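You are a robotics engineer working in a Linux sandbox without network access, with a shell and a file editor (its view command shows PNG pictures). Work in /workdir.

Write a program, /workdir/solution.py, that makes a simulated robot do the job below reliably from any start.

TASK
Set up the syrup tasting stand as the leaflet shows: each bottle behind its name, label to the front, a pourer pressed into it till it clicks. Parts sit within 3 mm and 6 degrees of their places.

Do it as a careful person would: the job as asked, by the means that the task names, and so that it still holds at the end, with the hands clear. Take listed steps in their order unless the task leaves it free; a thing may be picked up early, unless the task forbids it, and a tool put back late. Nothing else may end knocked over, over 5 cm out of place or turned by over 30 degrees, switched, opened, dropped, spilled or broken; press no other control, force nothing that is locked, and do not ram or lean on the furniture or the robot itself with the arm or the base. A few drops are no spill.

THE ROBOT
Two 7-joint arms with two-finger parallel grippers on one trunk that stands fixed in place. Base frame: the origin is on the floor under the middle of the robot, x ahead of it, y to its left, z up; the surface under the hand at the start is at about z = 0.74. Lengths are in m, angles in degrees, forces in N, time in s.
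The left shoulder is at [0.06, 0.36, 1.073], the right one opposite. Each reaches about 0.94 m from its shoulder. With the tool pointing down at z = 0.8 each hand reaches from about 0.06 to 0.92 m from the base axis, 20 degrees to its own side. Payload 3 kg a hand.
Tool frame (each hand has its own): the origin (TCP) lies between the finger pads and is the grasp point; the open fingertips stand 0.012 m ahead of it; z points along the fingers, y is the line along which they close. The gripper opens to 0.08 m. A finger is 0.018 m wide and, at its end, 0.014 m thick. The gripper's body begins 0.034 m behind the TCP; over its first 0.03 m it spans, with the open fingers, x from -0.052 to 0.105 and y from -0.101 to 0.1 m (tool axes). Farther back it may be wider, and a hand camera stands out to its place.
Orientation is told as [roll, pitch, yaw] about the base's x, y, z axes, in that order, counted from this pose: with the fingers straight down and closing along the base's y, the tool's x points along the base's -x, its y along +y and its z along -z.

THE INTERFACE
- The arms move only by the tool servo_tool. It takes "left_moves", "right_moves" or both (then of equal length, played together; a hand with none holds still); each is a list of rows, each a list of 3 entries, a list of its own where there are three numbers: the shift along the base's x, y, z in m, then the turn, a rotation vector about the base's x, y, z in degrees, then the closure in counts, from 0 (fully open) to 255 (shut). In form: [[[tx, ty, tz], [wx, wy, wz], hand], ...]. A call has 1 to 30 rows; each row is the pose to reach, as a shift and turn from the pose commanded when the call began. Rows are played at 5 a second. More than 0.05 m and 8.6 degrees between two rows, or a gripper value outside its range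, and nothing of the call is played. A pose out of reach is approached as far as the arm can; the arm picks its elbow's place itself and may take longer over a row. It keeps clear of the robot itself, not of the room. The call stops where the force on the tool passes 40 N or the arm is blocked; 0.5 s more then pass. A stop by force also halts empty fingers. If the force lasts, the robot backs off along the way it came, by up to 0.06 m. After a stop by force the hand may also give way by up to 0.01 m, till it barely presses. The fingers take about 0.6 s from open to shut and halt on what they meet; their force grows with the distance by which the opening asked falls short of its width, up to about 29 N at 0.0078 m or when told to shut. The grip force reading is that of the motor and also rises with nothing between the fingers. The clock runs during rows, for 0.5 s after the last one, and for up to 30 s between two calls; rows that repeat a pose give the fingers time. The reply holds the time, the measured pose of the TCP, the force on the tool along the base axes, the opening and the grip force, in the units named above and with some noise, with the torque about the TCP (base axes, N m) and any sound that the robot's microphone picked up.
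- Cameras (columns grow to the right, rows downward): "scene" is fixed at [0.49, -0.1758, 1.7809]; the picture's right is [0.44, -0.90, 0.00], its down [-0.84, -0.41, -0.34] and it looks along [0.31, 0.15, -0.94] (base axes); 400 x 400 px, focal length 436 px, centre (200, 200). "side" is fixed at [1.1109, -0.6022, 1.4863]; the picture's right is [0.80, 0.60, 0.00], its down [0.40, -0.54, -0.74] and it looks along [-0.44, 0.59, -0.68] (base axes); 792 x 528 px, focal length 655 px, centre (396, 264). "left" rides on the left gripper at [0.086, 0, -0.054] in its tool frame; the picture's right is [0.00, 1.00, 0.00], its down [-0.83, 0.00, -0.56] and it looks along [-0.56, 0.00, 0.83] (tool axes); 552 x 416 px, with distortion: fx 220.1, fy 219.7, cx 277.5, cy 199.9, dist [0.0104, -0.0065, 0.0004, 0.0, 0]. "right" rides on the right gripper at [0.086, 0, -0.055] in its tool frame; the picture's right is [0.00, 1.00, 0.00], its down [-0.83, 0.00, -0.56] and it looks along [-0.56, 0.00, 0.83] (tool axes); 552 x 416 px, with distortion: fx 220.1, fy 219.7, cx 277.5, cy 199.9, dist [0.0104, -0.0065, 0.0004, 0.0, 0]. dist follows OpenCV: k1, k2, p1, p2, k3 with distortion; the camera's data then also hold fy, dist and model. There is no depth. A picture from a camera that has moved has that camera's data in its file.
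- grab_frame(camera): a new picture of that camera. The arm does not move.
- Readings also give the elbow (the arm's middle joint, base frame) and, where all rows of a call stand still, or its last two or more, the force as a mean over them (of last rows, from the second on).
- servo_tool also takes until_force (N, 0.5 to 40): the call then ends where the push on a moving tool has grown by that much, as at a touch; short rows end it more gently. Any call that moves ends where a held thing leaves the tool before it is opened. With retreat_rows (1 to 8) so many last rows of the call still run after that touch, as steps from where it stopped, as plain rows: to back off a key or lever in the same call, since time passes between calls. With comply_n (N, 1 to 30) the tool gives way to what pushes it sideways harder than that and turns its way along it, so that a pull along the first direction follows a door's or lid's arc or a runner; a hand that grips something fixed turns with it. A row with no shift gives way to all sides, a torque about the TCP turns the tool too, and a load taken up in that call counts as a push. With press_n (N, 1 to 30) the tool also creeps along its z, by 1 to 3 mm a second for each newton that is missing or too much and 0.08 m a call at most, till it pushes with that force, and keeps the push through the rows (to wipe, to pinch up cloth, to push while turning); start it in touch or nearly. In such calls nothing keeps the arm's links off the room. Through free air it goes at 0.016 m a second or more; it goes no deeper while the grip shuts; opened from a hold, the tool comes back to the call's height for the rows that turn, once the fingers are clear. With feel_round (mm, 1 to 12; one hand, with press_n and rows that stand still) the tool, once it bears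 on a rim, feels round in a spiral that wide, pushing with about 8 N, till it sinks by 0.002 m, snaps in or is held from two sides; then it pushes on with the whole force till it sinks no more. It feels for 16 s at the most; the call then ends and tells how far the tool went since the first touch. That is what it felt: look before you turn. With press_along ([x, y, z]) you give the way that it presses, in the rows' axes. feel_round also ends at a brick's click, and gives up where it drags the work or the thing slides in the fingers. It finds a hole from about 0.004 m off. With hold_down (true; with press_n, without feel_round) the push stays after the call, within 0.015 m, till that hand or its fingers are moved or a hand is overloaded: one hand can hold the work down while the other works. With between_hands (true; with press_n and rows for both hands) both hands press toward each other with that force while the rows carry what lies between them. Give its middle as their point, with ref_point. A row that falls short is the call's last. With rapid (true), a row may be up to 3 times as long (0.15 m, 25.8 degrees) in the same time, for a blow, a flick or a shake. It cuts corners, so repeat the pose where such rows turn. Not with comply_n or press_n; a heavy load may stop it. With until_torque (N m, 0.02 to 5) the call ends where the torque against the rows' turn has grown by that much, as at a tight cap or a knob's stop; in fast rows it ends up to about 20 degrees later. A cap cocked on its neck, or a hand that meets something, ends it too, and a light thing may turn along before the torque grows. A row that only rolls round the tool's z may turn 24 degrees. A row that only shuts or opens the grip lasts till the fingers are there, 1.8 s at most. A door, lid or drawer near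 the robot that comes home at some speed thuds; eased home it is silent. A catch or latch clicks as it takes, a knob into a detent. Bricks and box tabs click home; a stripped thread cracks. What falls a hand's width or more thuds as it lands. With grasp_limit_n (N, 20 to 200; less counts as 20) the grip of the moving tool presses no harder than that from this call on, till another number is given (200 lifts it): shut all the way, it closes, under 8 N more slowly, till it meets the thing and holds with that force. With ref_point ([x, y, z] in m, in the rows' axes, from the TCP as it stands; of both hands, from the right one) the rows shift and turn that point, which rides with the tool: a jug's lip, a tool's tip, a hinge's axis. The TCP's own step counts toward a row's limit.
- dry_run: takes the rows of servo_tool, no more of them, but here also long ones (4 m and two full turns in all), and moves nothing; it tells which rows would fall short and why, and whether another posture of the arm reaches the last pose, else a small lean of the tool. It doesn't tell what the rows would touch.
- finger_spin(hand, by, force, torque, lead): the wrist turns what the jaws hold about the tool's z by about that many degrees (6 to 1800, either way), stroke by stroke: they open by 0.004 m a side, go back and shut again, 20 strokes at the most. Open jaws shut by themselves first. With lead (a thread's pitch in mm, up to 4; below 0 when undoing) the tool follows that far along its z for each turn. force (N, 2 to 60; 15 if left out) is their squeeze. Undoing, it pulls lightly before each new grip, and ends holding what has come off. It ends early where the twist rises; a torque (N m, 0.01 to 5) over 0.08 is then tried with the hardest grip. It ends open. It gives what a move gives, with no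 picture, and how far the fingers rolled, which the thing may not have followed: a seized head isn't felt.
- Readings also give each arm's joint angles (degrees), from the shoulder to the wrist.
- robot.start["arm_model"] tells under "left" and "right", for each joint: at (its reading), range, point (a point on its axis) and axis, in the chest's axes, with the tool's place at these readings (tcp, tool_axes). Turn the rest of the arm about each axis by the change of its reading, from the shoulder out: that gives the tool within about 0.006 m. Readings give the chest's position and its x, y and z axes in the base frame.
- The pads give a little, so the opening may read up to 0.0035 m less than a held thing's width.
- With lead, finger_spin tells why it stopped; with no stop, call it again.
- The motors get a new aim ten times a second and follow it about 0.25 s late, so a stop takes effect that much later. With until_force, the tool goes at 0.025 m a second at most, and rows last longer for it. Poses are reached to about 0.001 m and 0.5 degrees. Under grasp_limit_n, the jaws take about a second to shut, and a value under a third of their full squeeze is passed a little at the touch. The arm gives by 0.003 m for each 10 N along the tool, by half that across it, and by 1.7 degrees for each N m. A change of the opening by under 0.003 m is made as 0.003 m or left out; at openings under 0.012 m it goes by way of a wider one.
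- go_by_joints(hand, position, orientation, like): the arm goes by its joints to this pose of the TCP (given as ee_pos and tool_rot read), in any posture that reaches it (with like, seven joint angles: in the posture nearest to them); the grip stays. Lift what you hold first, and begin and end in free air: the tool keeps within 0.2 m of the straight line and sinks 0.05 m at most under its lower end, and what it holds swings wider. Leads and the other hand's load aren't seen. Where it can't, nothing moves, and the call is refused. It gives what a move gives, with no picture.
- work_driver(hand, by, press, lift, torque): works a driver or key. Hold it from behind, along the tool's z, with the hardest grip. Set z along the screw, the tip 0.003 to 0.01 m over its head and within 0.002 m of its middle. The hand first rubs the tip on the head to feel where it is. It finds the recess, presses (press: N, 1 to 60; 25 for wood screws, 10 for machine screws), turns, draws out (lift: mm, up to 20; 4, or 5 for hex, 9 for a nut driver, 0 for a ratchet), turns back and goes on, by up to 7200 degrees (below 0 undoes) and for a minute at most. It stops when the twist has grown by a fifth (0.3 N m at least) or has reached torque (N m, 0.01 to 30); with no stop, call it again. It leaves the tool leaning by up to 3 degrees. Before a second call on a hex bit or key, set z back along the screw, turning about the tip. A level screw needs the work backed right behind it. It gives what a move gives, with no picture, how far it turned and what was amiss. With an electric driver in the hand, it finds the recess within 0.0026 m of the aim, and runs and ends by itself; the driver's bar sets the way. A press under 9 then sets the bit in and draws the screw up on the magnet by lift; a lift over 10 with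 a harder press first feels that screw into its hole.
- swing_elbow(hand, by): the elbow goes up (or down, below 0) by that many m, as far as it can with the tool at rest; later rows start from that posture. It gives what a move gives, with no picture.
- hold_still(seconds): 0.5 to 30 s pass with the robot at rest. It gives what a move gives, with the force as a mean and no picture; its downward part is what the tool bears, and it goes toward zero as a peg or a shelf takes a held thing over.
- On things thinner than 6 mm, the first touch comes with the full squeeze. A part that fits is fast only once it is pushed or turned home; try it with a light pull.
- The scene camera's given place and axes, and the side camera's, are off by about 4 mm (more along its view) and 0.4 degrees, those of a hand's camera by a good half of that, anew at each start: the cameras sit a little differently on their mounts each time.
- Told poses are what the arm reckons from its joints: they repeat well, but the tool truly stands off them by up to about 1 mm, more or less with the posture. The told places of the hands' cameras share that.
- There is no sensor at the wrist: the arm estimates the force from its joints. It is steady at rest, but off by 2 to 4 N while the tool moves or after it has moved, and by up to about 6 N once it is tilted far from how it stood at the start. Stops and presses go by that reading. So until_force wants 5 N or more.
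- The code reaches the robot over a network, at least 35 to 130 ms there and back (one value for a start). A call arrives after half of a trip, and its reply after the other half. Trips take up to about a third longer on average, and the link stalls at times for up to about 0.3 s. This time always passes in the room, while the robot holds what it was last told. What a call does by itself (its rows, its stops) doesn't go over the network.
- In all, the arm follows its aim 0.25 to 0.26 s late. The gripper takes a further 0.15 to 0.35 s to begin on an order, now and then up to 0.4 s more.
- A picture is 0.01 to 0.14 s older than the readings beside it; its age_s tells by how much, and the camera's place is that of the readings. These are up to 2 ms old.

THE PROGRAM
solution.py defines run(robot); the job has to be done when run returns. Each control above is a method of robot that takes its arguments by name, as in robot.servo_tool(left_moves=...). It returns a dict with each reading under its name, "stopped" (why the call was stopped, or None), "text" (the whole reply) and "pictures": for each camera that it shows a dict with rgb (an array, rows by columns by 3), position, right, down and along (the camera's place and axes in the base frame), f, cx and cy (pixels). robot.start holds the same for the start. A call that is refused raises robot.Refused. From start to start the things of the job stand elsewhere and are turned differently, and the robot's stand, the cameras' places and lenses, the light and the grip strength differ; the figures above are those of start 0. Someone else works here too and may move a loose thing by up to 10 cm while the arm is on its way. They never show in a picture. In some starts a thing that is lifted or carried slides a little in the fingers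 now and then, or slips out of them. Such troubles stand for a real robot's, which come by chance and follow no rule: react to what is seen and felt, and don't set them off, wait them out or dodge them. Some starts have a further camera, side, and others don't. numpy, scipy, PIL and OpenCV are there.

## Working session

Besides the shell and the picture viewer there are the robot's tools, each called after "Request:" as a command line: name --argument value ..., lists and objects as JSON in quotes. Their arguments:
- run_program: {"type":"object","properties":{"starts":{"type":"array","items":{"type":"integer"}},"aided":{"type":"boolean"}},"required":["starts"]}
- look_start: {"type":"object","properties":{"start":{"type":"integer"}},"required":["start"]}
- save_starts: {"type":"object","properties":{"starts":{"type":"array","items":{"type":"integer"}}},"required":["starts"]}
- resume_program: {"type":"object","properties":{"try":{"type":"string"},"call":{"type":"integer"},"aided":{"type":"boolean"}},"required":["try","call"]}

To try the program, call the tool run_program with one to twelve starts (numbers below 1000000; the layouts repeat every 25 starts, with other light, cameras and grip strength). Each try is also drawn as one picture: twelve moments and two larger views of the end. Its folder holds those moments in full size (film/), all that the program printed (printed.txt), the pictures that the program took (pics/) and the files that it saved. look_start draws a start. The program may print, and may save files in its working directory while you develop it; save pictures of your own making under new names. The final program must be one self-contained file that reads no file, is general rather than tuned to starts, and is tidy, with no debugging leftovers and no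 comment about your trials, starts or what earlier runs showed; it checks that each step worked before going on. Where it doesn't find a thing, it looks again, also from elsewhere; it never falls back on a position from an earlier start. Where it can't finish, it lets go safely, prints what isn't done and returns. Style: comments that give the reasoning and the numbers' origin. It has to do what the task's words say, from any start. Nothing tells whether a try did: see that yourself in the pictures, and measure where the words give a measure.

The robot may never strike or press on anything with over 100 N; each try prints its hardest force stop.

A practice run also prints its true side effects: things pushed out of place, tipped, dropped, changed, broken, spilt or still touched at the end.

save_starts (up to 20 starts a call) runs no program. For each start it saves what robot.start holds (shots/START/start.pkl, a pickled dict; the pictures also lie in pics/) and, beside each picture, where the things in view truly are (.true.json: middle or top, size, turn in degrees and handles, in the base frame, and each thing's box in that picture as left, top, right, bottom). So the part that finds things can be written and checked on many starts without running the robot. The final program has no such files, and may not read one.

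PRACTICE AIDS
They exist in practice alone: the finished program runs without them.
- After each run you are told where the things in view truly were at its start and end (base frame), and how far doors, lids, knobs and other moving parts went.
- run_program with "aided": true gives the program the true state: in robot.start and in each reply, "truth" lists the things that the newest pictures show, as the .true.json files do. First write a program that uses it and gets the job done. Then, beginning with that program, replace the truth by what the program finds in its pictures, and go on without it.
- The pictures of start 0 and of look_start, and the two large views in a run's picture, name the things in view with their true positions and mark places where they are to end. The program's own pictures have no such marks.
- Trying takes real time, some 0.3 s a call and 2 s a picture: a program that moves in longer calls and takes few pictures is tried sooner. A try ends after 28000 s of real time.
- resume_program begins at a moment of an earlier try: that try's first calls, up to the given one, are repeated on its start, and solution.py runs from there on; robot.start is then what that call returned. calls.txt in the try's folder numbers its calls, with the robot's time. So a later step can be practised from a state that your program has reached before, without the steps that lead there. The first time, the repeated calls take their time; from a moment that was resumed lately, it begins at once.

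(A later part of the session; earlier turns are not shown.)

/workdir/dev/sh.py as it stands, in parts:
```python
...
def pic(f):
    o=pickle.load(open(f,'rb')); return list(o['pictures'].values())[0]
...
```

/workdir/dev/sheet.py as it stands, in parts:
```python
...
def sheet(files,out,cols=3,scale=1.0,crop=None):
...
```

```bash
cd /workdir; ls; ls dev runs | head -80; cat dev/lib0.py; cat dev/geo.py; cat dev/sh.py; cat dev/sheet.py; cat dev/kin.py
```

```text
dev
pics
runs
shots
solution.py
start0
v
dev:
geo.py
kin.py
lib0.py
sh.py
sheet.py
tab.py

runs:
002_start1
004_start0
005_start1
006_start0
007_start5
008_start5
009_start0
009_start1
009_start11
009_start12
009_start13
009_start16
009_start2
009_start3
009_start4
009_start6
009_start8
009_start9
import numpy as np, cv2, pickle, os, time
from scipy.spatial.transform import Rotation as Rot
R0=np.diag([-1.,1,-1])
def rpy(r,p,y): return Rot.from_euler('xyz',[r,p,y],degrees=True).as_matrix()@R0
def torpy(R): return Rot.from_matrix(R@R0).as_euler('xyz',degrees=True)
class Bot:
    def __init__(s,robot):
        s.r=robot; s.last=robot.start
        s.p={h:np.array(robot.start[h+'_ee_pos'],float) for h in('left','right')}
        s.R={h:rpy(*robot.start[h+'_tool_rot']) for h in('left','right')}
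        s.g={h:0 if robot.start[h+'_grip_width']>0.078 else 255 for h in('left','right')}
        s.n=0
    def move(s,h,p=None,R=None,g=None,step=0.04,astep=8,extra=0,**kw):
        p=s.p[h] if p is None else np.array(p,float); R=s.R[h] if R is None else R
        if g is not None: s.g[h]=g
        while True:
            d=p-s.p[h]; w=Rot.from_matrix(R@s.R[h].T).as_rotvec(degrees=True)
            n=max(1,int(np.ceil(max(np.linalg.norm(d)/step,np.linalg.norm(w)/astep))))
            m=min(n,30-extra)
            rows=[[list(map(float,d*k/n)),list(map(float,w*k/n)),int(s.g[h])] for k in range(1,m+1)]
            if m==n: rows+= [rows[-1]]*extra
            o=s.r.servo_tool(**{h+'_moves':rows},**kw); s.last=o
            s.p[h]=s.p[h]+d*m/n; s.R[h]=Rot.from_rotvec(w*m/n,degrees=True).as_matrix()@s.R[h]
            err=np.linalg.norm(np.array(o[h+'_ee_pos'])-s.p[h])
            if o['stopped'] or err>0.004:
                print('STOP/short',h,round(err,4)) if not o['stopped'] else None
                s.p[h]=np.array(o[h+'_ee_pos']); s.R[h]=rpy(*o[h+'_tool_rot']); return o
            if m==n: return o
    def snap(s,cam,name):
        o=s.r.grab_frame(camera=cam)
        pickle.dump(o,open(f'{name}.pkl','wb'))
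        return o
def campose(pos,along,up=(0,0,1)):
    """tool pose putting the hand camera at pos looking along; picture's down = world up-ish"""
    a=np.array(along,float);a/=np.linalg.norm(a)
    u=np.array(up,float);d=u-a*(u@a);d/=np.linalg.norm(d)
    r=np.cross(d,a)
    Ct=np.array([[0,1,0],[-0.8275,0,-0.5615],[-0.5615,0,0.8275]]).T
    R=np.array([r,d,a]).T@Ct.T
    R=Rot.from_matrix(R).as_matrix()
    return np.array(pos)-R@np.array([0.086,0,-0.054]),R
def look(b,h,target,dist,az,el,name):
    a,e=np.radians([az,el])
    al=np.array([np.cos(a)*np.cos(e),np.sin(a)*np.cos(e),-np.sin(e)])
    p,R=campose(np.array(target)-al*dist,al,up=(np.cos(a)*np.sin(e),np.sin(a)*np.sin(e),np.cos(e)))
    b.move(h,p,R,extra=1)
    b.snap(h,name)
def Rz(d): return Rot.from_euler('z',d,degrees=True).as_matrix()
def G(w): return int(round(255*(1-w/0.08)))
def show(o,h,tag=''): print(tag,o['clock'],(o['stopped'] or '')[:20],o[h+'_ee_pos'],o[h+'_tool_rot'],'F',o[h+'_force'],o[h+'_ft_torque'],'w',o[h+'_grip_width'],o[h+'_grasp_force'], [l[:200] for l in o['text'].split('chest axes')[1].split('\n')[1:] if not l.startswith('stopped in')])
import numpy as np,cv2,pickle,json,glob
from scipy.spatial.transform import Rotation as Rot
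def Rz(d): return Rot.from_euler('z',d,degrees=True).as_matrix()
def proj(c,P):
    Q=(P-c['position'])@np.array([c['right'],c['down'],c['along']]).T
    x=Q[...,0]/Q[...,2];y=Q[...,1]/Q[...,2]
    if 'dist' in c:
        k1,k2,p1,p2,k3=c['dist'];r2=x*x+y*y;k=1+k1*r2+k2*r2*r2
        x,y=x*k+2*p1*x*y+p2*(r2+2*x*x),y*k+p1*(r2+2*y*y)+2*p2*x*y
    return np.stack([c['cx']+c['f']*x,c['cy']+c.get('fy',c['f'])*y],-1)
def rect(c,o,ex,ey,w,h,res):
    u,v=np.meshgrid(np.arange(-w/2,w/2,res),np.arange(h/2,-h/2,-res))
    uv=proj(c,np.array(o)+u[...,None]*ex+v[...,None]*ey).astype(np.float32)
    return cv2.remap(np.ascontiguousarray(c['rgb'][...,::-1]),uv[...,0],uv[...,1],cv2.INTER_CUBIC)
def truth(s):
    T={}
    for f in glob.glob(f'/workdir/shots/{s}/pics/*.true.json'):
        for t in json.load(open(f))['things']: T[(t['name'],tuple(t['centre']))]=t
    return list(T.values())
def start(s): return pickle.load(open(f'/workdir/shots/{s}/start.pkl','rb'))
def ruled(c,o,ex,ey,w,h,res,step=0.01):
    im=rect(c,o,np.array(ex,float),np.array(ey,float),w,h,res)
    ov=im.copy()
    for k in range(-50,51):
        x=int(round((w/2+k*step)/res));y=int(round((h/2+k*step)/res))
        col=(0,0,255) if k==0 else (255,255,0) if k%5==0 else (255,128,0)
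        cv2.line(ov,(x,0),(x,9999),col,1);cv2.line(ov,(0,y),(9999,y),col,1)
    return cv2.addWeighted(im,.7,ov,.3,0)
import sys,pickle,cv2,numpy as np
sys.path.insert(0,'/workdir/dev')
from sheet import sheet
def pic(f):
    o=pickle.load(open(f,'rb')); return list(o['pictures'].values())[0]
if __name__=='__main__':
    run,out,cols,scale=sys.argv[1:5]
    sheet([np.ascontiguousarray(pic(f'{run}/{n}.pkl')['rgb'][::-1,::-1,::-1]) for n in sys.argv[5:]],out,int(cols),float(scale))
import sys,cv2,numpy as np
def sheet(files,out,cols=3,scale=1.0,crop=None):
    ims=[]
    for f in files:
        im=cv2.imread(f) if isinstance(f,str) else f
        if crop: im=im[crop[1]:crop[3],crop[0]:crop[2]]
        im=cv2.resize(im,None,fx=scale,fy=scale,interpolation=cv2.INTER_CUBIC if scale>1 else cv2.INTER_AREA)
        ims.append(im)
    h=max(i.shape[0] for i in ims);w=max(i.shape[1] for i in ims)
    rows=(len(ims)+cols-1)//cols
    S=np.zeros((rows*h,cols*w,3),np.uint8)
    for k,i in enumerate(ims):
        S[k//cols*h:k//cols*h+i.shape[0],k%cols*w:k%cols*w+i.shape[1]]=i
    cv2.imwrite(out,S)
if __name__=='__main__':
    sheet(sys.argv[4:],sys.argv[1],int(sys.argv[2]),float(sys.argv[3]))
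import numpy as np,pickle
from scipy.spatial.transform import Rotation as Rot
from scipy.optimize import least_squares
class Arm:
    def __init__(s,m,chest=(0,0,1.073)):
        s.at=np.array(m['at']);s.rng=np.array(m['range']);s.pt=np.array(m['point'])+chest;s.ax=np.array(m['axis'])
        s.ax/=np.linalg.norm(s.ax,axis=1)[:,None]
        s.tcp=np.array(m['tcp'])+chest;s.R=Rot.from_matrix(np.array(m['tool_axes']).T).as_matrix()
    def fk(s,q):
        R=np.eye(3);t=np.zeros(3);P=[];A=[]
        for i in range(7):
            P.append(R@s.pt[i]+t);A.append(R@s.ax[i])
            Ri=Rot.from_rotvec(s.ax[i]*np.radians(q[i]-s.at[i])).as_matrix()
            t=R@(s.pt[i]-Ri@s.pt[i])+t;R=R@Ri
        return R@s.tcp+t,R@s.R,np.array(P),np.array(A)
    def ik(s,p,R,q0=None):
        q0=s.at if q0 is None else q0
        def f(q):
            a,b,_,_=s.fk(q)
            return np.r_[(a-p)*1000,Rot.from_matrix(b@R.T).as_rotvec()*200,(q[2])*0.003]
        r=least_squares(f,np.clip(q0,s.rng[:,0]+1,s.rng[:,1]-1),bounds=(s.rng[:,0],s.rng[:,1]))
        return r.x,np.linalg.norm(r.fun[:6])
def arms(start):
    d=pickle.load(open(f'/workdir/shots/{start}/start.pkl','rb'))
    return {h:Arm(d['arm_model'][h]) for h in('left','right')}
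```

```bash
cd /workdir; cat /tmp/body.py; cat dev/tab.py; python3 dev/tab.py | head -60; ls runs/009_start0
```

```text
def run(robot):
    b=Bot(robot)
    b.move('right',[0.45,-0.5,1.05],rpy(0,0,0))
    for h,s in(('left',1),('right',-1)):
        for i,(p,y) in enumerate([([.62,.30,1.02],0),([.66,.48,1.0],-75),([.66,.03,1.0],75),([.66,.03,1.0],-15),([.66,.03,1.0],-105)]):
            if i==0: b.move(h,[.56,.36*s,1.04],rpy(0,0,0))
            if i==2: b.move(h,[.66,.25*s,1.02],rpy(0,0,0))
            o=b.move(h,[p[0],p[1]*s,p[2]],rpy(0,0,y*s),extra=1,step=.05,astep=8.5)
            g=robot.grab_frame(camera=h);g['reading']={k:v for k,v in o.items() if k not in('pictures','truth')}
            pickle.dump(g,open(f'{h[0]}{i}.pkl','wb'))
            print(h,i,o[h+'_joint angles'])
        b.move(h,[0.45,0.5*s,1.05],rpy(0,0,0),step=.05)
    b.snap('scene','scene')
import json,glob,pickle
for s in range(25):
    T={}
    for f in glob.glob(f'shots/{s}/pics/*.true.json'):
        for t in json.load(open(f))['things']:
            T[(t['name'],tuple(t['centre']))]=t
    d=pickle.load(open(f'shots/{s}/start.pkl','rb'))
    print('==',s,list(d['pictures']),d['left_ee_pos'],d['right_ee_pos'], d['chest position'],[ (k,p['rgb'].shape[:2],round(p['f'])) for k,p in d['pictures'].items()])
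    print('  ',' | '.join(f"{k[0].replace(' taster bottle','').replace('tasting ','')} {k[1][0]:.2f},{k[1][1]:.2f},{k[1][2]:.3f} {t['yaw']:.0f}" for k,t in sorted(T.items()) if 'syrup' not in k[0]), sum('syrup' in k[0] for k in T))
== 0 ['scene', 'right', 'left', 'side'] [0.5883, 0.1288, 1.0205] [0.5853, -0.3796, 1.0568] [0.0, 0.0001, 1.0728] [('scene', (400, 400), 436), ('right', (416, 552), 220), ('left', (416, 552), 220), ('side', (528, 792), 655)]
   caramel 0.75,0.16,0.789 -106 | drip grid 0.58,-0.06,0.748 75 | grape 0.62,0.16,0.789 -56 | lemon 0.67,0.09,0.789 -100 | mint 0.74,0.29,0.789 -113 | pourer block 0.65,-0.33,0.750 -127 | rose 0.79,0.38,0.789 -123 | sign post 0.83,-0.36,0.833 -101 | sign post 0.84,-0.29,0.833 -101 | sign 0.82,0.17,0.775 -84 | stand base 0.83,-0.13,0.753 10 5
== 1 ['scene', 'right', 'left', 'side'] [0.4612, 0.7226, 0.9987] [0.5036, -0.1951, 1.0398] [-0.0002, 0.0, 1.073] [('scene', (400, 400), 371), ('right', (416, 552), 220), ('left', (416, 552), 220), ('side', (528, 792), 565)]
   caramel 0.76,0.29,0.789 140 | drip grid 0.61,0.01,0.748 78 | grape 0.58,0.31,0.789 -65 | lemon 0.61,0.22,0.789 -103 | mint 0.68,0.24,0.789 -76 | pourer block 0.68,-0.29,0.750 -89 | rose 0.71,0.42,0.789 -107 | sign post 0.86,-0.34,0.833 -109 | sign post 0.88,-0.28,0.833 -109 | sign 0.85,0.30,0.775 -91 | stand base 0.74,0.00,0.753 -92 5
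== 2 ['scene', 'right', 'left', 'side'] [0.407, 0.0529, 1.0929] [0.4715, -0.3421, 1.0706] [0.0, 0.0002, 1.0728] [('scene', (400, 400), 356), ('right', (416, 552), 220), ('left', (416, 552), 220), ('side', (528, 792), 711)]
   caramel 0.70,0.06,0.789 -77 | drip grid 0.60,-0.13,0.748 89 | grape 0.60,0.20,0.789 -102 | lemon 0.63,0.12,0.789 -82 | mint 0.71,0.23,0.789 142 | pourer block 0.63,-0.41,0.750 -112 | rose 0.79,0.34,0.789 -106 | sign post 0.84,-0.34,0.833 -76 | sign post 0.86,-0.41,0.833 -76 | sign 0.82,0.14,0.775 -81 | stand base 0.80,-0.21,0.753 4 5
== 3 ['scene', 'right', 'left', 'side'] [0.4666, 0.2204, 1.0477] [0.6228, -0.3188, 1.0117] [0.0, 0.0, 1.073] [('scene', (400, 400), 347), ('right', (416, 552), 220), ('left', (416, 552), 220), ('side', (528, 792), 550)]
   caramel 0.77,0.22,0.789 -88 | drip grid 0.59,0.07,0.748 -90 | grape 0.67,0.30,0.789 -74 | lemon 0.76,0.10,0.789 -100 | mint 0.68,0.20,0.789 -96 | pourer block 0.68,-0.28,0.750 -95 | rose 0.72,0.44,0.789 -113 | sign post 0.82,-0.34,0.833 -99 | sign post 0.83,-0.27,0.833 -99 | sign 0.87,0.31,0.775 -83 | stand base 0.82,-0.09,0.753 -175 5
== 4 ['scene', 'right', 'left', 'side'] [0.5124, 0.2725, 1.0141] [0.6019, -0.2723, 1.0167] [-0.0, 0.0, 1.073] [('scene', (400, 400), 334), ('right', (416, 552), 220), ('left', (416, 552), 220), ('side', (528, 792), 612)]
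   caramel 0.76,0.24,0.789 -78 | drip grid 0.57,0.05,0.748 86 | grape 0.59,0.37,0.789 -61 | lemon 0.68,0.30,0.789 24 | mint 0.76,0.36,0.789 -98 | pourer block 0.63,-0.27,0.750 -58 | rose 0.77,0.47,0.789 -72 | sign post 0.83,-0.21,0.833 -83 | sign post 0.83,-0.28,0.833 -83 | sign 0.92,0.32,0.775 -70 | stand base 0.72,0.02,0.753 -80 5
== 5 ['scene', 'right', 'left', 'side'] [0.5164, 0.2108, 1.0457] [0.5692, -0.2124, 1.0122] [-0.0, 0.0001, 1.0731] [('scene', (400, 400), 362), ('right', (416, 552), 220), ('left', (416, 552), 220), ('side', (528, 792), 556)]
   caramel 0.79,0.27,0.789 -92 | drip grid 0.59,-0.06,0.748 109 | grape 0.62,0.35,0.789 -61 | lemon 0.60,0.15,0.789 -74 | mint 0.64,0.25,0.789 -109 | pourer block 0.64,-0.32,0.750 -108 | rose 0.76,0.40,0.789 89 | sign post 0.82,-0.25,0.833 -72 | sign post 0.84,-0.32,0.833 -72 | sign 0.91,0.17,0.775 -91 | stand base 0.75,-0.01,0.753 -95 5
== 6 ['scene', 'right', 'left', 'side'] [0.6157, 0.2948, 1.09] [0.6623, -0.1689, 1.0427] [-0.0001, -0.0001, 1.073] [('scene', (400, 400), 372), ('right', (416, 552), 220), ('left', (416, 552), 220), ('side', (528, 792), 725)]
   caramel 0.74,0.27,0.789 -131 | drip grid 0.58,0.09,0.748 -86 | grape 0.58,0.43,0.789 -89 | lemon 0.65,0.33,0.789 84 | mint 0.79,0.41,0.789 -89 | pourer block 0.62,-0.20,0.750 -71 | rose 0.73,0.50,0.789 -106 | sign post 0.78,-0.13,0.833 -87 | sign post 0.79,-0.20,0.833 -87 | sign 0.83,0.31,0.775 -90 | stand base 0.81,0.03,0.753 13 5
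== 7 ['scene', 'right', 'left', 'side'] [0.5375, 0.1908, 1.0813] [0.5829, -0.3146, 1.0478] [-0.0001, 0.0, 1.0731] [('scene', (400, 400), 392), ('right', (416, 552), 220), ('left', (416, 552), 220), ('side', (528, 792), 631)]
   caramel 0.69,0.17,0.789 -98 | drip grid 0.57,0.00,0.748 -91 | grape 0.60,0.32,0.789 -51 | lemon 0.59,0.16,0.789 -86 | mint 0.65,0.26,0.789 -101 | pourer block 0.61,-0.32,0.750 -99 | rose 0.76,0.40,0.789 -72 | sign post 0.87,-0.21,0.833 -71 | sign post 0.89,-0.28,0.833 -71 | sign 0.86,0.29,0.775 -95 | stand base 0.74,-0.04,0.753 -89 5
== 8 ['scene', 'right', 'left', 'side'] [0.5535, 0.1637, 1.0383] [0.3211, -0.6887, 0.9978] [0.0001, -0.0, 1.0728] [('scene', (400, 400), 540), ('right', (416, 552), 220), ('left', (416, 552), 220), ('side', (528, 792), 725)]
   caramel 0.74,0.10,0.789 75 | drip grid 0.63,-0.07,0.748 72 | grape 0.66,0.23,0.789 -57 | lemon 0.74,0.02,0.789 -159 | mint 0.74,0.25,0.789 -139 | rose 0.65,0.31,0.789 -119 | sign post 0.76,-0.43,0.833 -110 | sign post 0.78,-0.36,0.833 -110 | sign rest 0.83,0.18,0.750 -103 | sign 0.83,0.18,0.775 -103 | stand base 0.91,-0.18,0.753 24 5
== 9 ['scene', 'right', 'left', 'side'] [0.4933, 0.2553, 1.0758] [0.5409, -0.286, 1.018] [-0.0, -0.0001, 1.0731] [('scene', (400, 400), 398), ('right', (416, 552), 220), ('left', (416, 552), 220), ('side', (528, 792), 590)]
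   caramel 0.68,0.24,0.789 -122 | drip grid 0.57,0.04,0.748 -102 | grape 0.58,0.30,0.789 105 | lemon 0.59,0.20,0.789 -72 | mint 0.76,0.33,0.789 -25 | pourer block 0.65,-0.30,0.750 -87 | rose 0.66,0.37,0.789 165 | sign post 0.77,-0.30,0.833 -106 | sign post 0.79,-0.24,0.833 -106 | sign 0.84,0.19,0.775 -92 | stand base 0.72,0.02,0.753 -86 5
== 10 ['scene', 'right', 'left', 'side'] [0.5923, 0.2186, 1.0316] [0.5864, -0.3003, 1.0521] [-0.0001, 0.0, 1.0732] [('scene', (400, 400), 419), ('right', (416, 552), 220), ('left', (416, 552), 220), ('side', (528, 792), 725)]
   caramel 0.79,0.20,0.789 -100 | drip grid 0.62,0.01,0.748 -103 | grape 0.69,0.32,0.789 -61 | lemon 0.65,0.24,0.789 -74 | mint 0.78,0.33,0.789 -90 | pourer block 0.67,-0.31,0.750 -104 | rose 0.74,0.42,0.789 -101 | sign post 0.80,-0.32,0.833 -112 | sign post 0.82,-0.25,0.833 -112 | sign 0.85,0.27,0.775 -87 | stand base 0.85,-0.04,0.753 -163 5
== 11 ['scene', 'right', 'left', 'side'] [0.5633, 0.1997, 1.0914] [0.5364, -0.2393, 1.0584] [0.0, -0.0001, 1.0729] [('scene', (400, 400), 354), ('right', (416, 552), 220), ('left', (416, 552), 220), ('side', (528, 792), 569)]
   caramel 0.63,0.23,0.789 174 | drip grid 0.58,-0.01,0.748 -87 | grape 0.60,0.15,0.789 167 | lemon 0.76,0.10,0.789 -68 | mint 0.73,0.32,0.789 90 | pourer block 0.65,-0.31,0.750 -88 | rose 0.72,0.39,0.789 -74 | sign post 0.75,-0.27,0.833 -76 | sign post 0.77,-0.34,0.833 -76 | sign 0.86,0.18,0.775 -82 | stand base 0.81,-0.12,0.753 170 5
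== 12 ['scene', 'right', 'left', 'side'] [0.4683, 0.2288, 1.0037] [0.4945, -0.2185, 1.0761] [0.0001, -0.0001, 1.0729] [('scene', (400, 400), 343), ('right', (416, 552), 220), ('left', (416, 552), 220), ('side', (528, 792), 656)]
   caramel 0.78,0.19,0.789 -127 | drip grid 0.87,-0.09,0.748 65 | grape 0.58,0.20,0.789 -10 | lemon 0.68,0.17,0.789 -77 | mint 0.77,0.30,0.789 -60 | pourer block 0.63,-0.30,0.750 -104 | rose 0.69,0.41,0.789 -78 | sign post 0.77,-0.28,0.833 -72 | sign post 0.79,-0.34,0.833 -72 | sign 0.87,0.28,0.775 -98 | stand base 0.70,-0.04,0.753 -87 5
== 13 ['scene', 'right', 'left', 'side'] [0.5834, 0.1662, 1.007] [0.5728, -0.2335, 1.0489] [0.0001, -0.0002, 1.0728] [('scene', (400, 400), 319), ('right', (416, 552), 220), ('left', (416, 552), 220), ('side', (528, 792), 573)]
   caramel 0.78,0.25,0.789 -98 | drip grid 0.64,-0.09,0.748 -72 | grape 0.69,0.36,0.789 -97 | lemon 0.60,0.14,0.789 -102 | mint 0.67,0.22,0.789 -73 | pourer block 0.61,-0.32,0.750 -103 | rose 0.74,0.44,0.789 -121 | sign post 0.81,-0.32,0.833 -129 | sign post 0.86,-0.27,0.833 -129 | sign 0.86,0.27,0.775 -81 | stand base 0.89,-0.07,0.753 -20 5
== 14 ['scene', 'right', 'left', 'side'] [0.439, 0.2975, 1.088] [0.6066, -0.1269, 0.9934] [-0.0001, 0.0003, 1.0728] [('scene', (400, 400), 373), ('right', (416, 552), 220), ('left', (416, 552), 220), ('side', (528, 792), 547)]
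   caramel 0.75,0.31,0.789 -72 | drip grid 0.60,0.04,0.748 -90 | grape 0.58,0.46,0.789 -44 | lemon 0.67,0.34,0.789 -109 | mint 0.73,0.45,0.789 -93 | pourer block 0.63,-0.18,0.750 -77 | rose 0.77,0.52,0.789 134 | sign post 0.86,-0.12,0.833 -54 | sign post 0.90,-0.17,0.833 -54 | sign 0.86,0.32,0.775 -94 | stand base 0.71,0.09,0.753 -85 5
== 15 ['scene', 'right', 'left', 'side'] [0.5281, 0.1938, 1.0169] [0.5269, -0.2348, 1.0231] [-0.0, -0.0, 1.0731] [('scene', (400, 400), 417), ('right', (416, 552), 220), ('left', (416, 552), 220), ('side', (528, 792), 599)]
   caramel 0.72,0.23,0.789 -115 | drip grid 0.59,-0.04,0.748 -84 | grape 0.66,0.32,0.789 47 | lemon 0.65,0.21,0.789 -5 | mint 0.76,0.30,0.789 -172 | pourer block 0.64,-0.28,0.750 -104 | rose 0.78,0.42,0.789 -73 | sign post 0.88,-0.23,0.833 -109 | sign post 0.90,-0.17,0.833 -109 | sign 0.86,0.26,0.775 -90 | stand base 0.75,-0.00,0.753 -92 5
== 16 ['scene', 'right', 'left', 'side'] [0.6292, 0.1063, 1.0491] [0.5459, -0.3801, 1.0508] [-0.0002, 0.0001, 1.073] [('scene', (400, 400), 486), ('right', (416, 552), 220), ('left', (416, 552), 220), ('side', (528, 792), 519)]
   caramel 0.69,0.05,0.789 -97 | drip grid 0.61,-0.08,0.748 -96 | grape 0.60,0.21,0.789 -154 | lemon 0.60,0.12,0.789 -115 | mint 0.71,0.24,0.789 8 | pourer block 0.63,-0.36,0.750 -110 | rose 0.81,0.31,0.789 -97 | sign post 0.79,-0.37,0.833 -89 | sign post 0.79,-0.44,0.833 -89 | sign 0.79,0.10,0.775 -88 | stand base 0.84,-0.19,0.753 2 5
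== 17 ['scene', 'right', 'left', 'side'] [0.5532, 0.2017, 1.0215] [0.5793, -0.2861, 1.074] [-0.0001, -0.0003, 1.0731] [('scene', (400, 400), 341), ('right', (416, 552), 220), ('left', (416, 552), 220), ('side', (528, 792), 527)]
   caramel 0.80,0.26,0.789 -68 | drip grid 0.64,-0.03,0.748 -80 | grape 0.70,0.33,0.789 -70 | lemon 0.70,0.22,0.789 -87 | mint 0.78,0.33,0.789 -61 | pourer block 0.65,-0.28,0.750 -95 | rose 0.68,0.44,0.789 -104 | sign post 0.83,-0.32,0.833 -116 | sign post 0.86,-0.25,0.833 -116 | sign 0.89,0.30,0.775 -87 | stand base 0.77,0.00,0.753 -95 5
== 18 ['scene', 'right', 'left', 'side'] [0.5358, 0.1808, 1.0803] [0.6259, -0.2527, 1.0549] [-0.0, 0.0001, 1.0729] [('scene', (400, 400), 397), ('right', (416, 552), 220), ('left', (416, 552), 220), ('side', (528, 792), 725)]
   caramel 0.82,0.18,0.789 -115 | drip grid 0.64,-0.07,0.748 -83 | grape 0.69,0.20,0.789 -90 | lemon 0.62,0.17,0.789 -90 | mint 0.76,0.26,0.789 -110 | pourer block 0.68,-0.32,0.750 -110 | rose 0.78,0.40,0.789 35 | sign post 0.86,-0.30,0.833 -69 | sign post 0.89,-0.37,0.833 -69 | sign 0.91,0.23,0.775 -88 | stand base 0.79,-0.03,0.753 -80 5
== 19 ['scene', 'right', 'left', 'side'] [0.5035, 0.3087, 1.0522] [0.516, -0.1449, 1.0801] [0.0001, 0.0, 1.073] [('scene', (400, 400), 357), ('right', (416, 552), 220), ('left', (416, 552), 220), ('side', (528, 792), 602)]
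   caramel 0.74,0.27,0.789 -86 | drip grid 0.60,0.07,0.748 -86 | grape 0.62,0.34,0.789 57 | lemon 0.65,0.26,0.789 -90 | mint 0.71,0.38,0.789 -23 | pourer block 0.61,-0.27,0.750 -100 | rose 0.78,0.45,0.789 -164 | sign post 0.84,-0.19,0.833 -70 | sign post 0.86,-0.25,0.833 -70 | sign 0.84,0.37,0.775 -85 | stand base 0.71,0.01,0.753 -88 5
== 20 ['scene', 'right', 'left', 'side'] [0.6121, 0.2425, 1.0855] [0.5905, -0.2112, 1.0214] [0.0001, 0.0, 1.0729] [('scene', (400, 400), 312), ('right', (416, 552), 220), ('left', (416, 552), 220), ('side', (528, 792), 725)]
   caramel 0.78,0.20,0.789 -113 | drip grid 0.60,-0.04,0.748 -81 | grape 0.59,0.38,0.789 -97 | lemon 0.64,0.25,0.789 -93 | mint 0.71,0.38,0.789 -78 | pourer block 0.64,-0.28,0.750 -67 | rose 0.72,0.44,0.789 -88 | sign post 0.76,-0.29,0.833 -111 | sign post 0.78,-0.22,0.833 -111 | sign 0.86,0.30,0.775 -97 | stand base 0.84,-0.02,0.753 158 5
== 21 ['scene', 'right', 'left', 'side'] [0.5304, 0.2256, 0.996] [0.5819, -0.3046, 1.0022] [0.0, 0.0, 1.0729] [('scene', (400, 400), 346), ('right', (416, 552), 220), ('left', (416, 552), 220), ('side', (528, 792), 609)]
   caramel 0.75,0.23,0.789 -87 | drip grid 0.60,0.09,0.748 -90 | grape 0.58,0.29,0.789 -52 | lemon 0.67,0.25,0.789 -67 | mint 0.72,0.33,0.789 -84 | pourer block 0.63,-0.27,0.750 -92 | rose 0.67,0.45,0.789 110 | sign post 0.75,-0.22,0.833 -76 | sign post 0.77,-0.29,0.833 -76 | sign 0.84,0.30,0.775 -74 | stand base 0.85,-0.05,0.753 -14 5
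== 22 ['scene', 'right', 'left', 'side'] [0.4893, 0.1572, 1.0686] [0.5916, -0.2566, 1.0299] [-0.0, -0.0001, 1.0731] [('scene', (400, 400), 319), ('right', (416, 552), 220), ('left', (416, 552), 220), ('side', (528, 792), 516)]
   caramel 0.74,0.16,0.789 100 | drip grid 0.59,0.08,0.748 94 | grape 0.62,0.26,0.789 -91 | lemon 0.67,0.13,0.789 -53 | mint 0.75,0.36,0.789 -121 | pourer block 0.65,-0.30,0.750 -102 | rose 0.68,0.44,0.789 -86 | sign post 0.81,-0.27,0.833 -80 | sign post 0.82,-0.34,0.833 -80 | sign 0.85,0.30,0.775 -79 | stand base 0.83,-0.06,0.753 -23 5
== 23 ['scene', 'right', 'left', 'side'] [0.5886, 0.2738, 0.9906] [0.5785, -0.1989, 1.0487] [0.0001, 0.0001, 1.073] [('scene', (400, 400), 327), ('right', (416, 552), 220), ('left', (416, 552), 220), ('side', (528, 792), 613)]
   caramel 0.70,0.34,0.789 152 | drip grid 0.61,0.16,0.748 -99 | grape 0.73,0.43,0.789 -82 | lemon 0.63,0.34,0.789 -108 | mint 0.79,0.34,0.789 -92 | pourer block 0.62,-0.19,0.750 -66 | rose 0.71,0.53,0.789 -75 | sign post 0.75,-0.21,0.833 -93 | sign post 0.75,-0.14,0.833 -93 | sign 0.91,0.33,0.775 -90 | stand base 0.76,0.08,0.753 -92 5
== 24 ['scene', 'right', 'left', 'side'] [0.5255, 0.2557, 1.0016] [0.5894, -0.2783, 1.0842] [-0.0, -0.0001, 1.073] [('scene', (400, 400), 365), ('right', (416, 552), 220), ('left', (416, 552), 220), ('side', (528, 792), 510)]
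   caramel 0.69,0.26,0.789 -87 | drip grid 0.82,0.01,0.748 -91 | grape 0.63,0.33,0.789 -2 | lemon 0.60,0.24,0.789 -101 | mint 0.79,0.30,0.789 -99 | pourer block 0.66,-0.23,0.750 -91 | rose 0.68,0.43,0.789 -84 | sign post 0.81,-0.27,0.833 -90 | sign post 0.81,-0.20,0.833 -90 | sign 0.89,0.21,0.775 -96 | stand base 0.68,0.03,0.753 -100 5
calls.txt
film
film.png
l0.pkl
l1.pkl
l2.pkl
l3.pkl
l4.pkl
pics
printed.txt
r0.pkl
r1.pkl
r2.pkl
r3.pkl
r4.pkl
scene.pkl
solution.py
```

```bash
cd /workdir; python3 dev/sh.py runs/009_start0 v/a.png 3 1 l0 l1 l2 l3 l4 r0 r1 r2 r3 r4 scene
```

```text
(no output)
```

View /workdir/v/a.png

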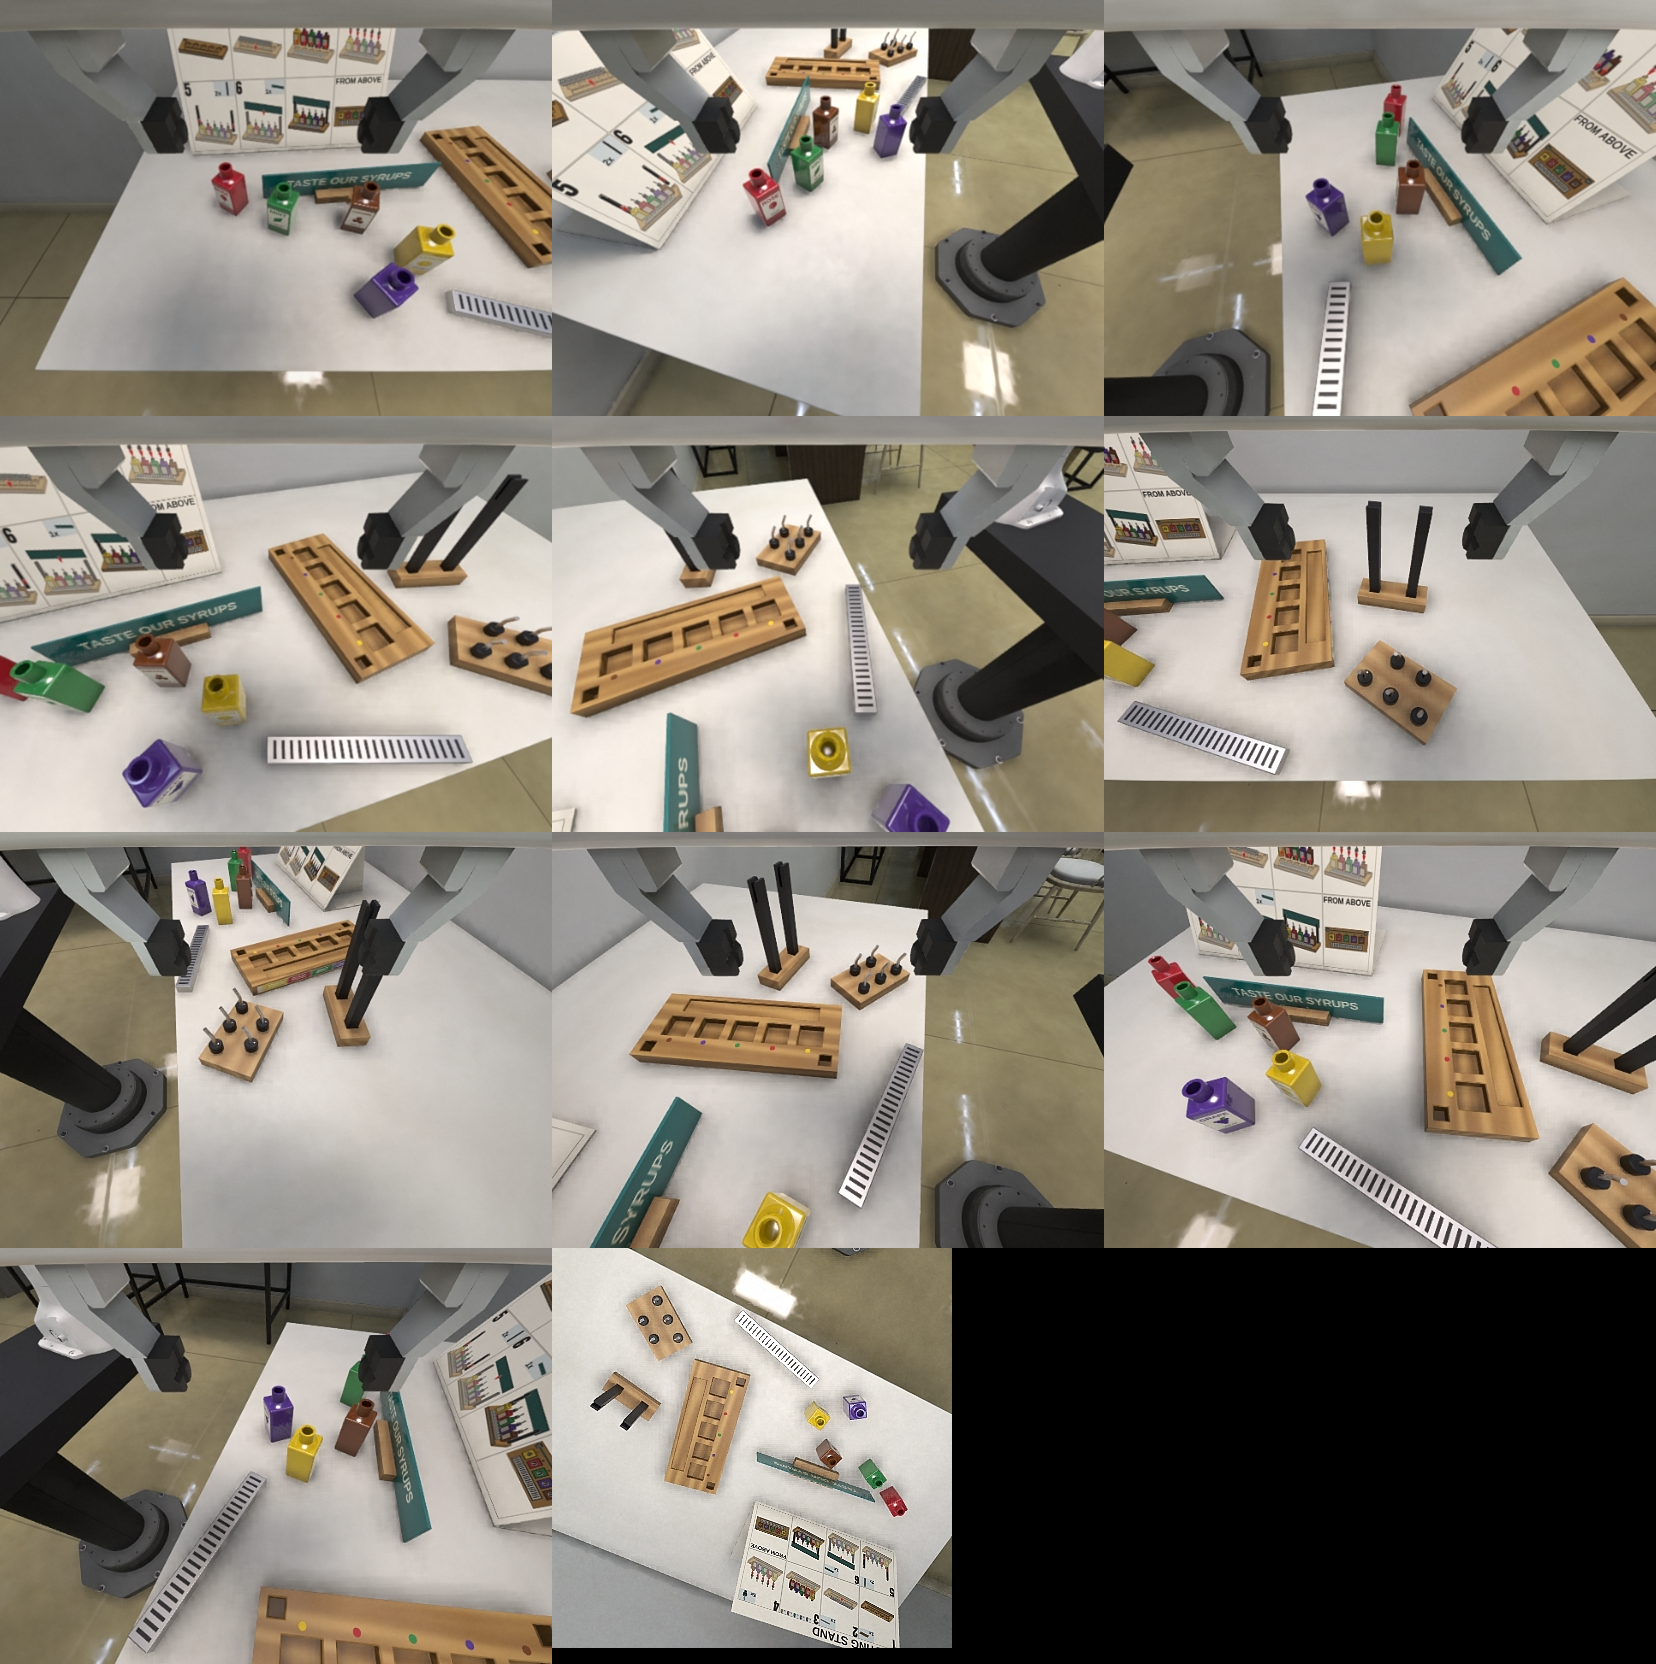

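```bash
cd /workdir; python3 - <<'E'
import sys;sys.path.insert(0,'dev')
from sh import *
import numpy as np
ims=[]
for s in (1,2,3,4,6,8,9,11,12,13,16):
    ims.append(np.ascontiguousarray(pic(f'runs/009_start{s}/l3.pkl')['rgb'][::-1,::-1,::-1]))
sheet(ims,'v/a.png',4,0.8)
E
```

```text
(no output)
```

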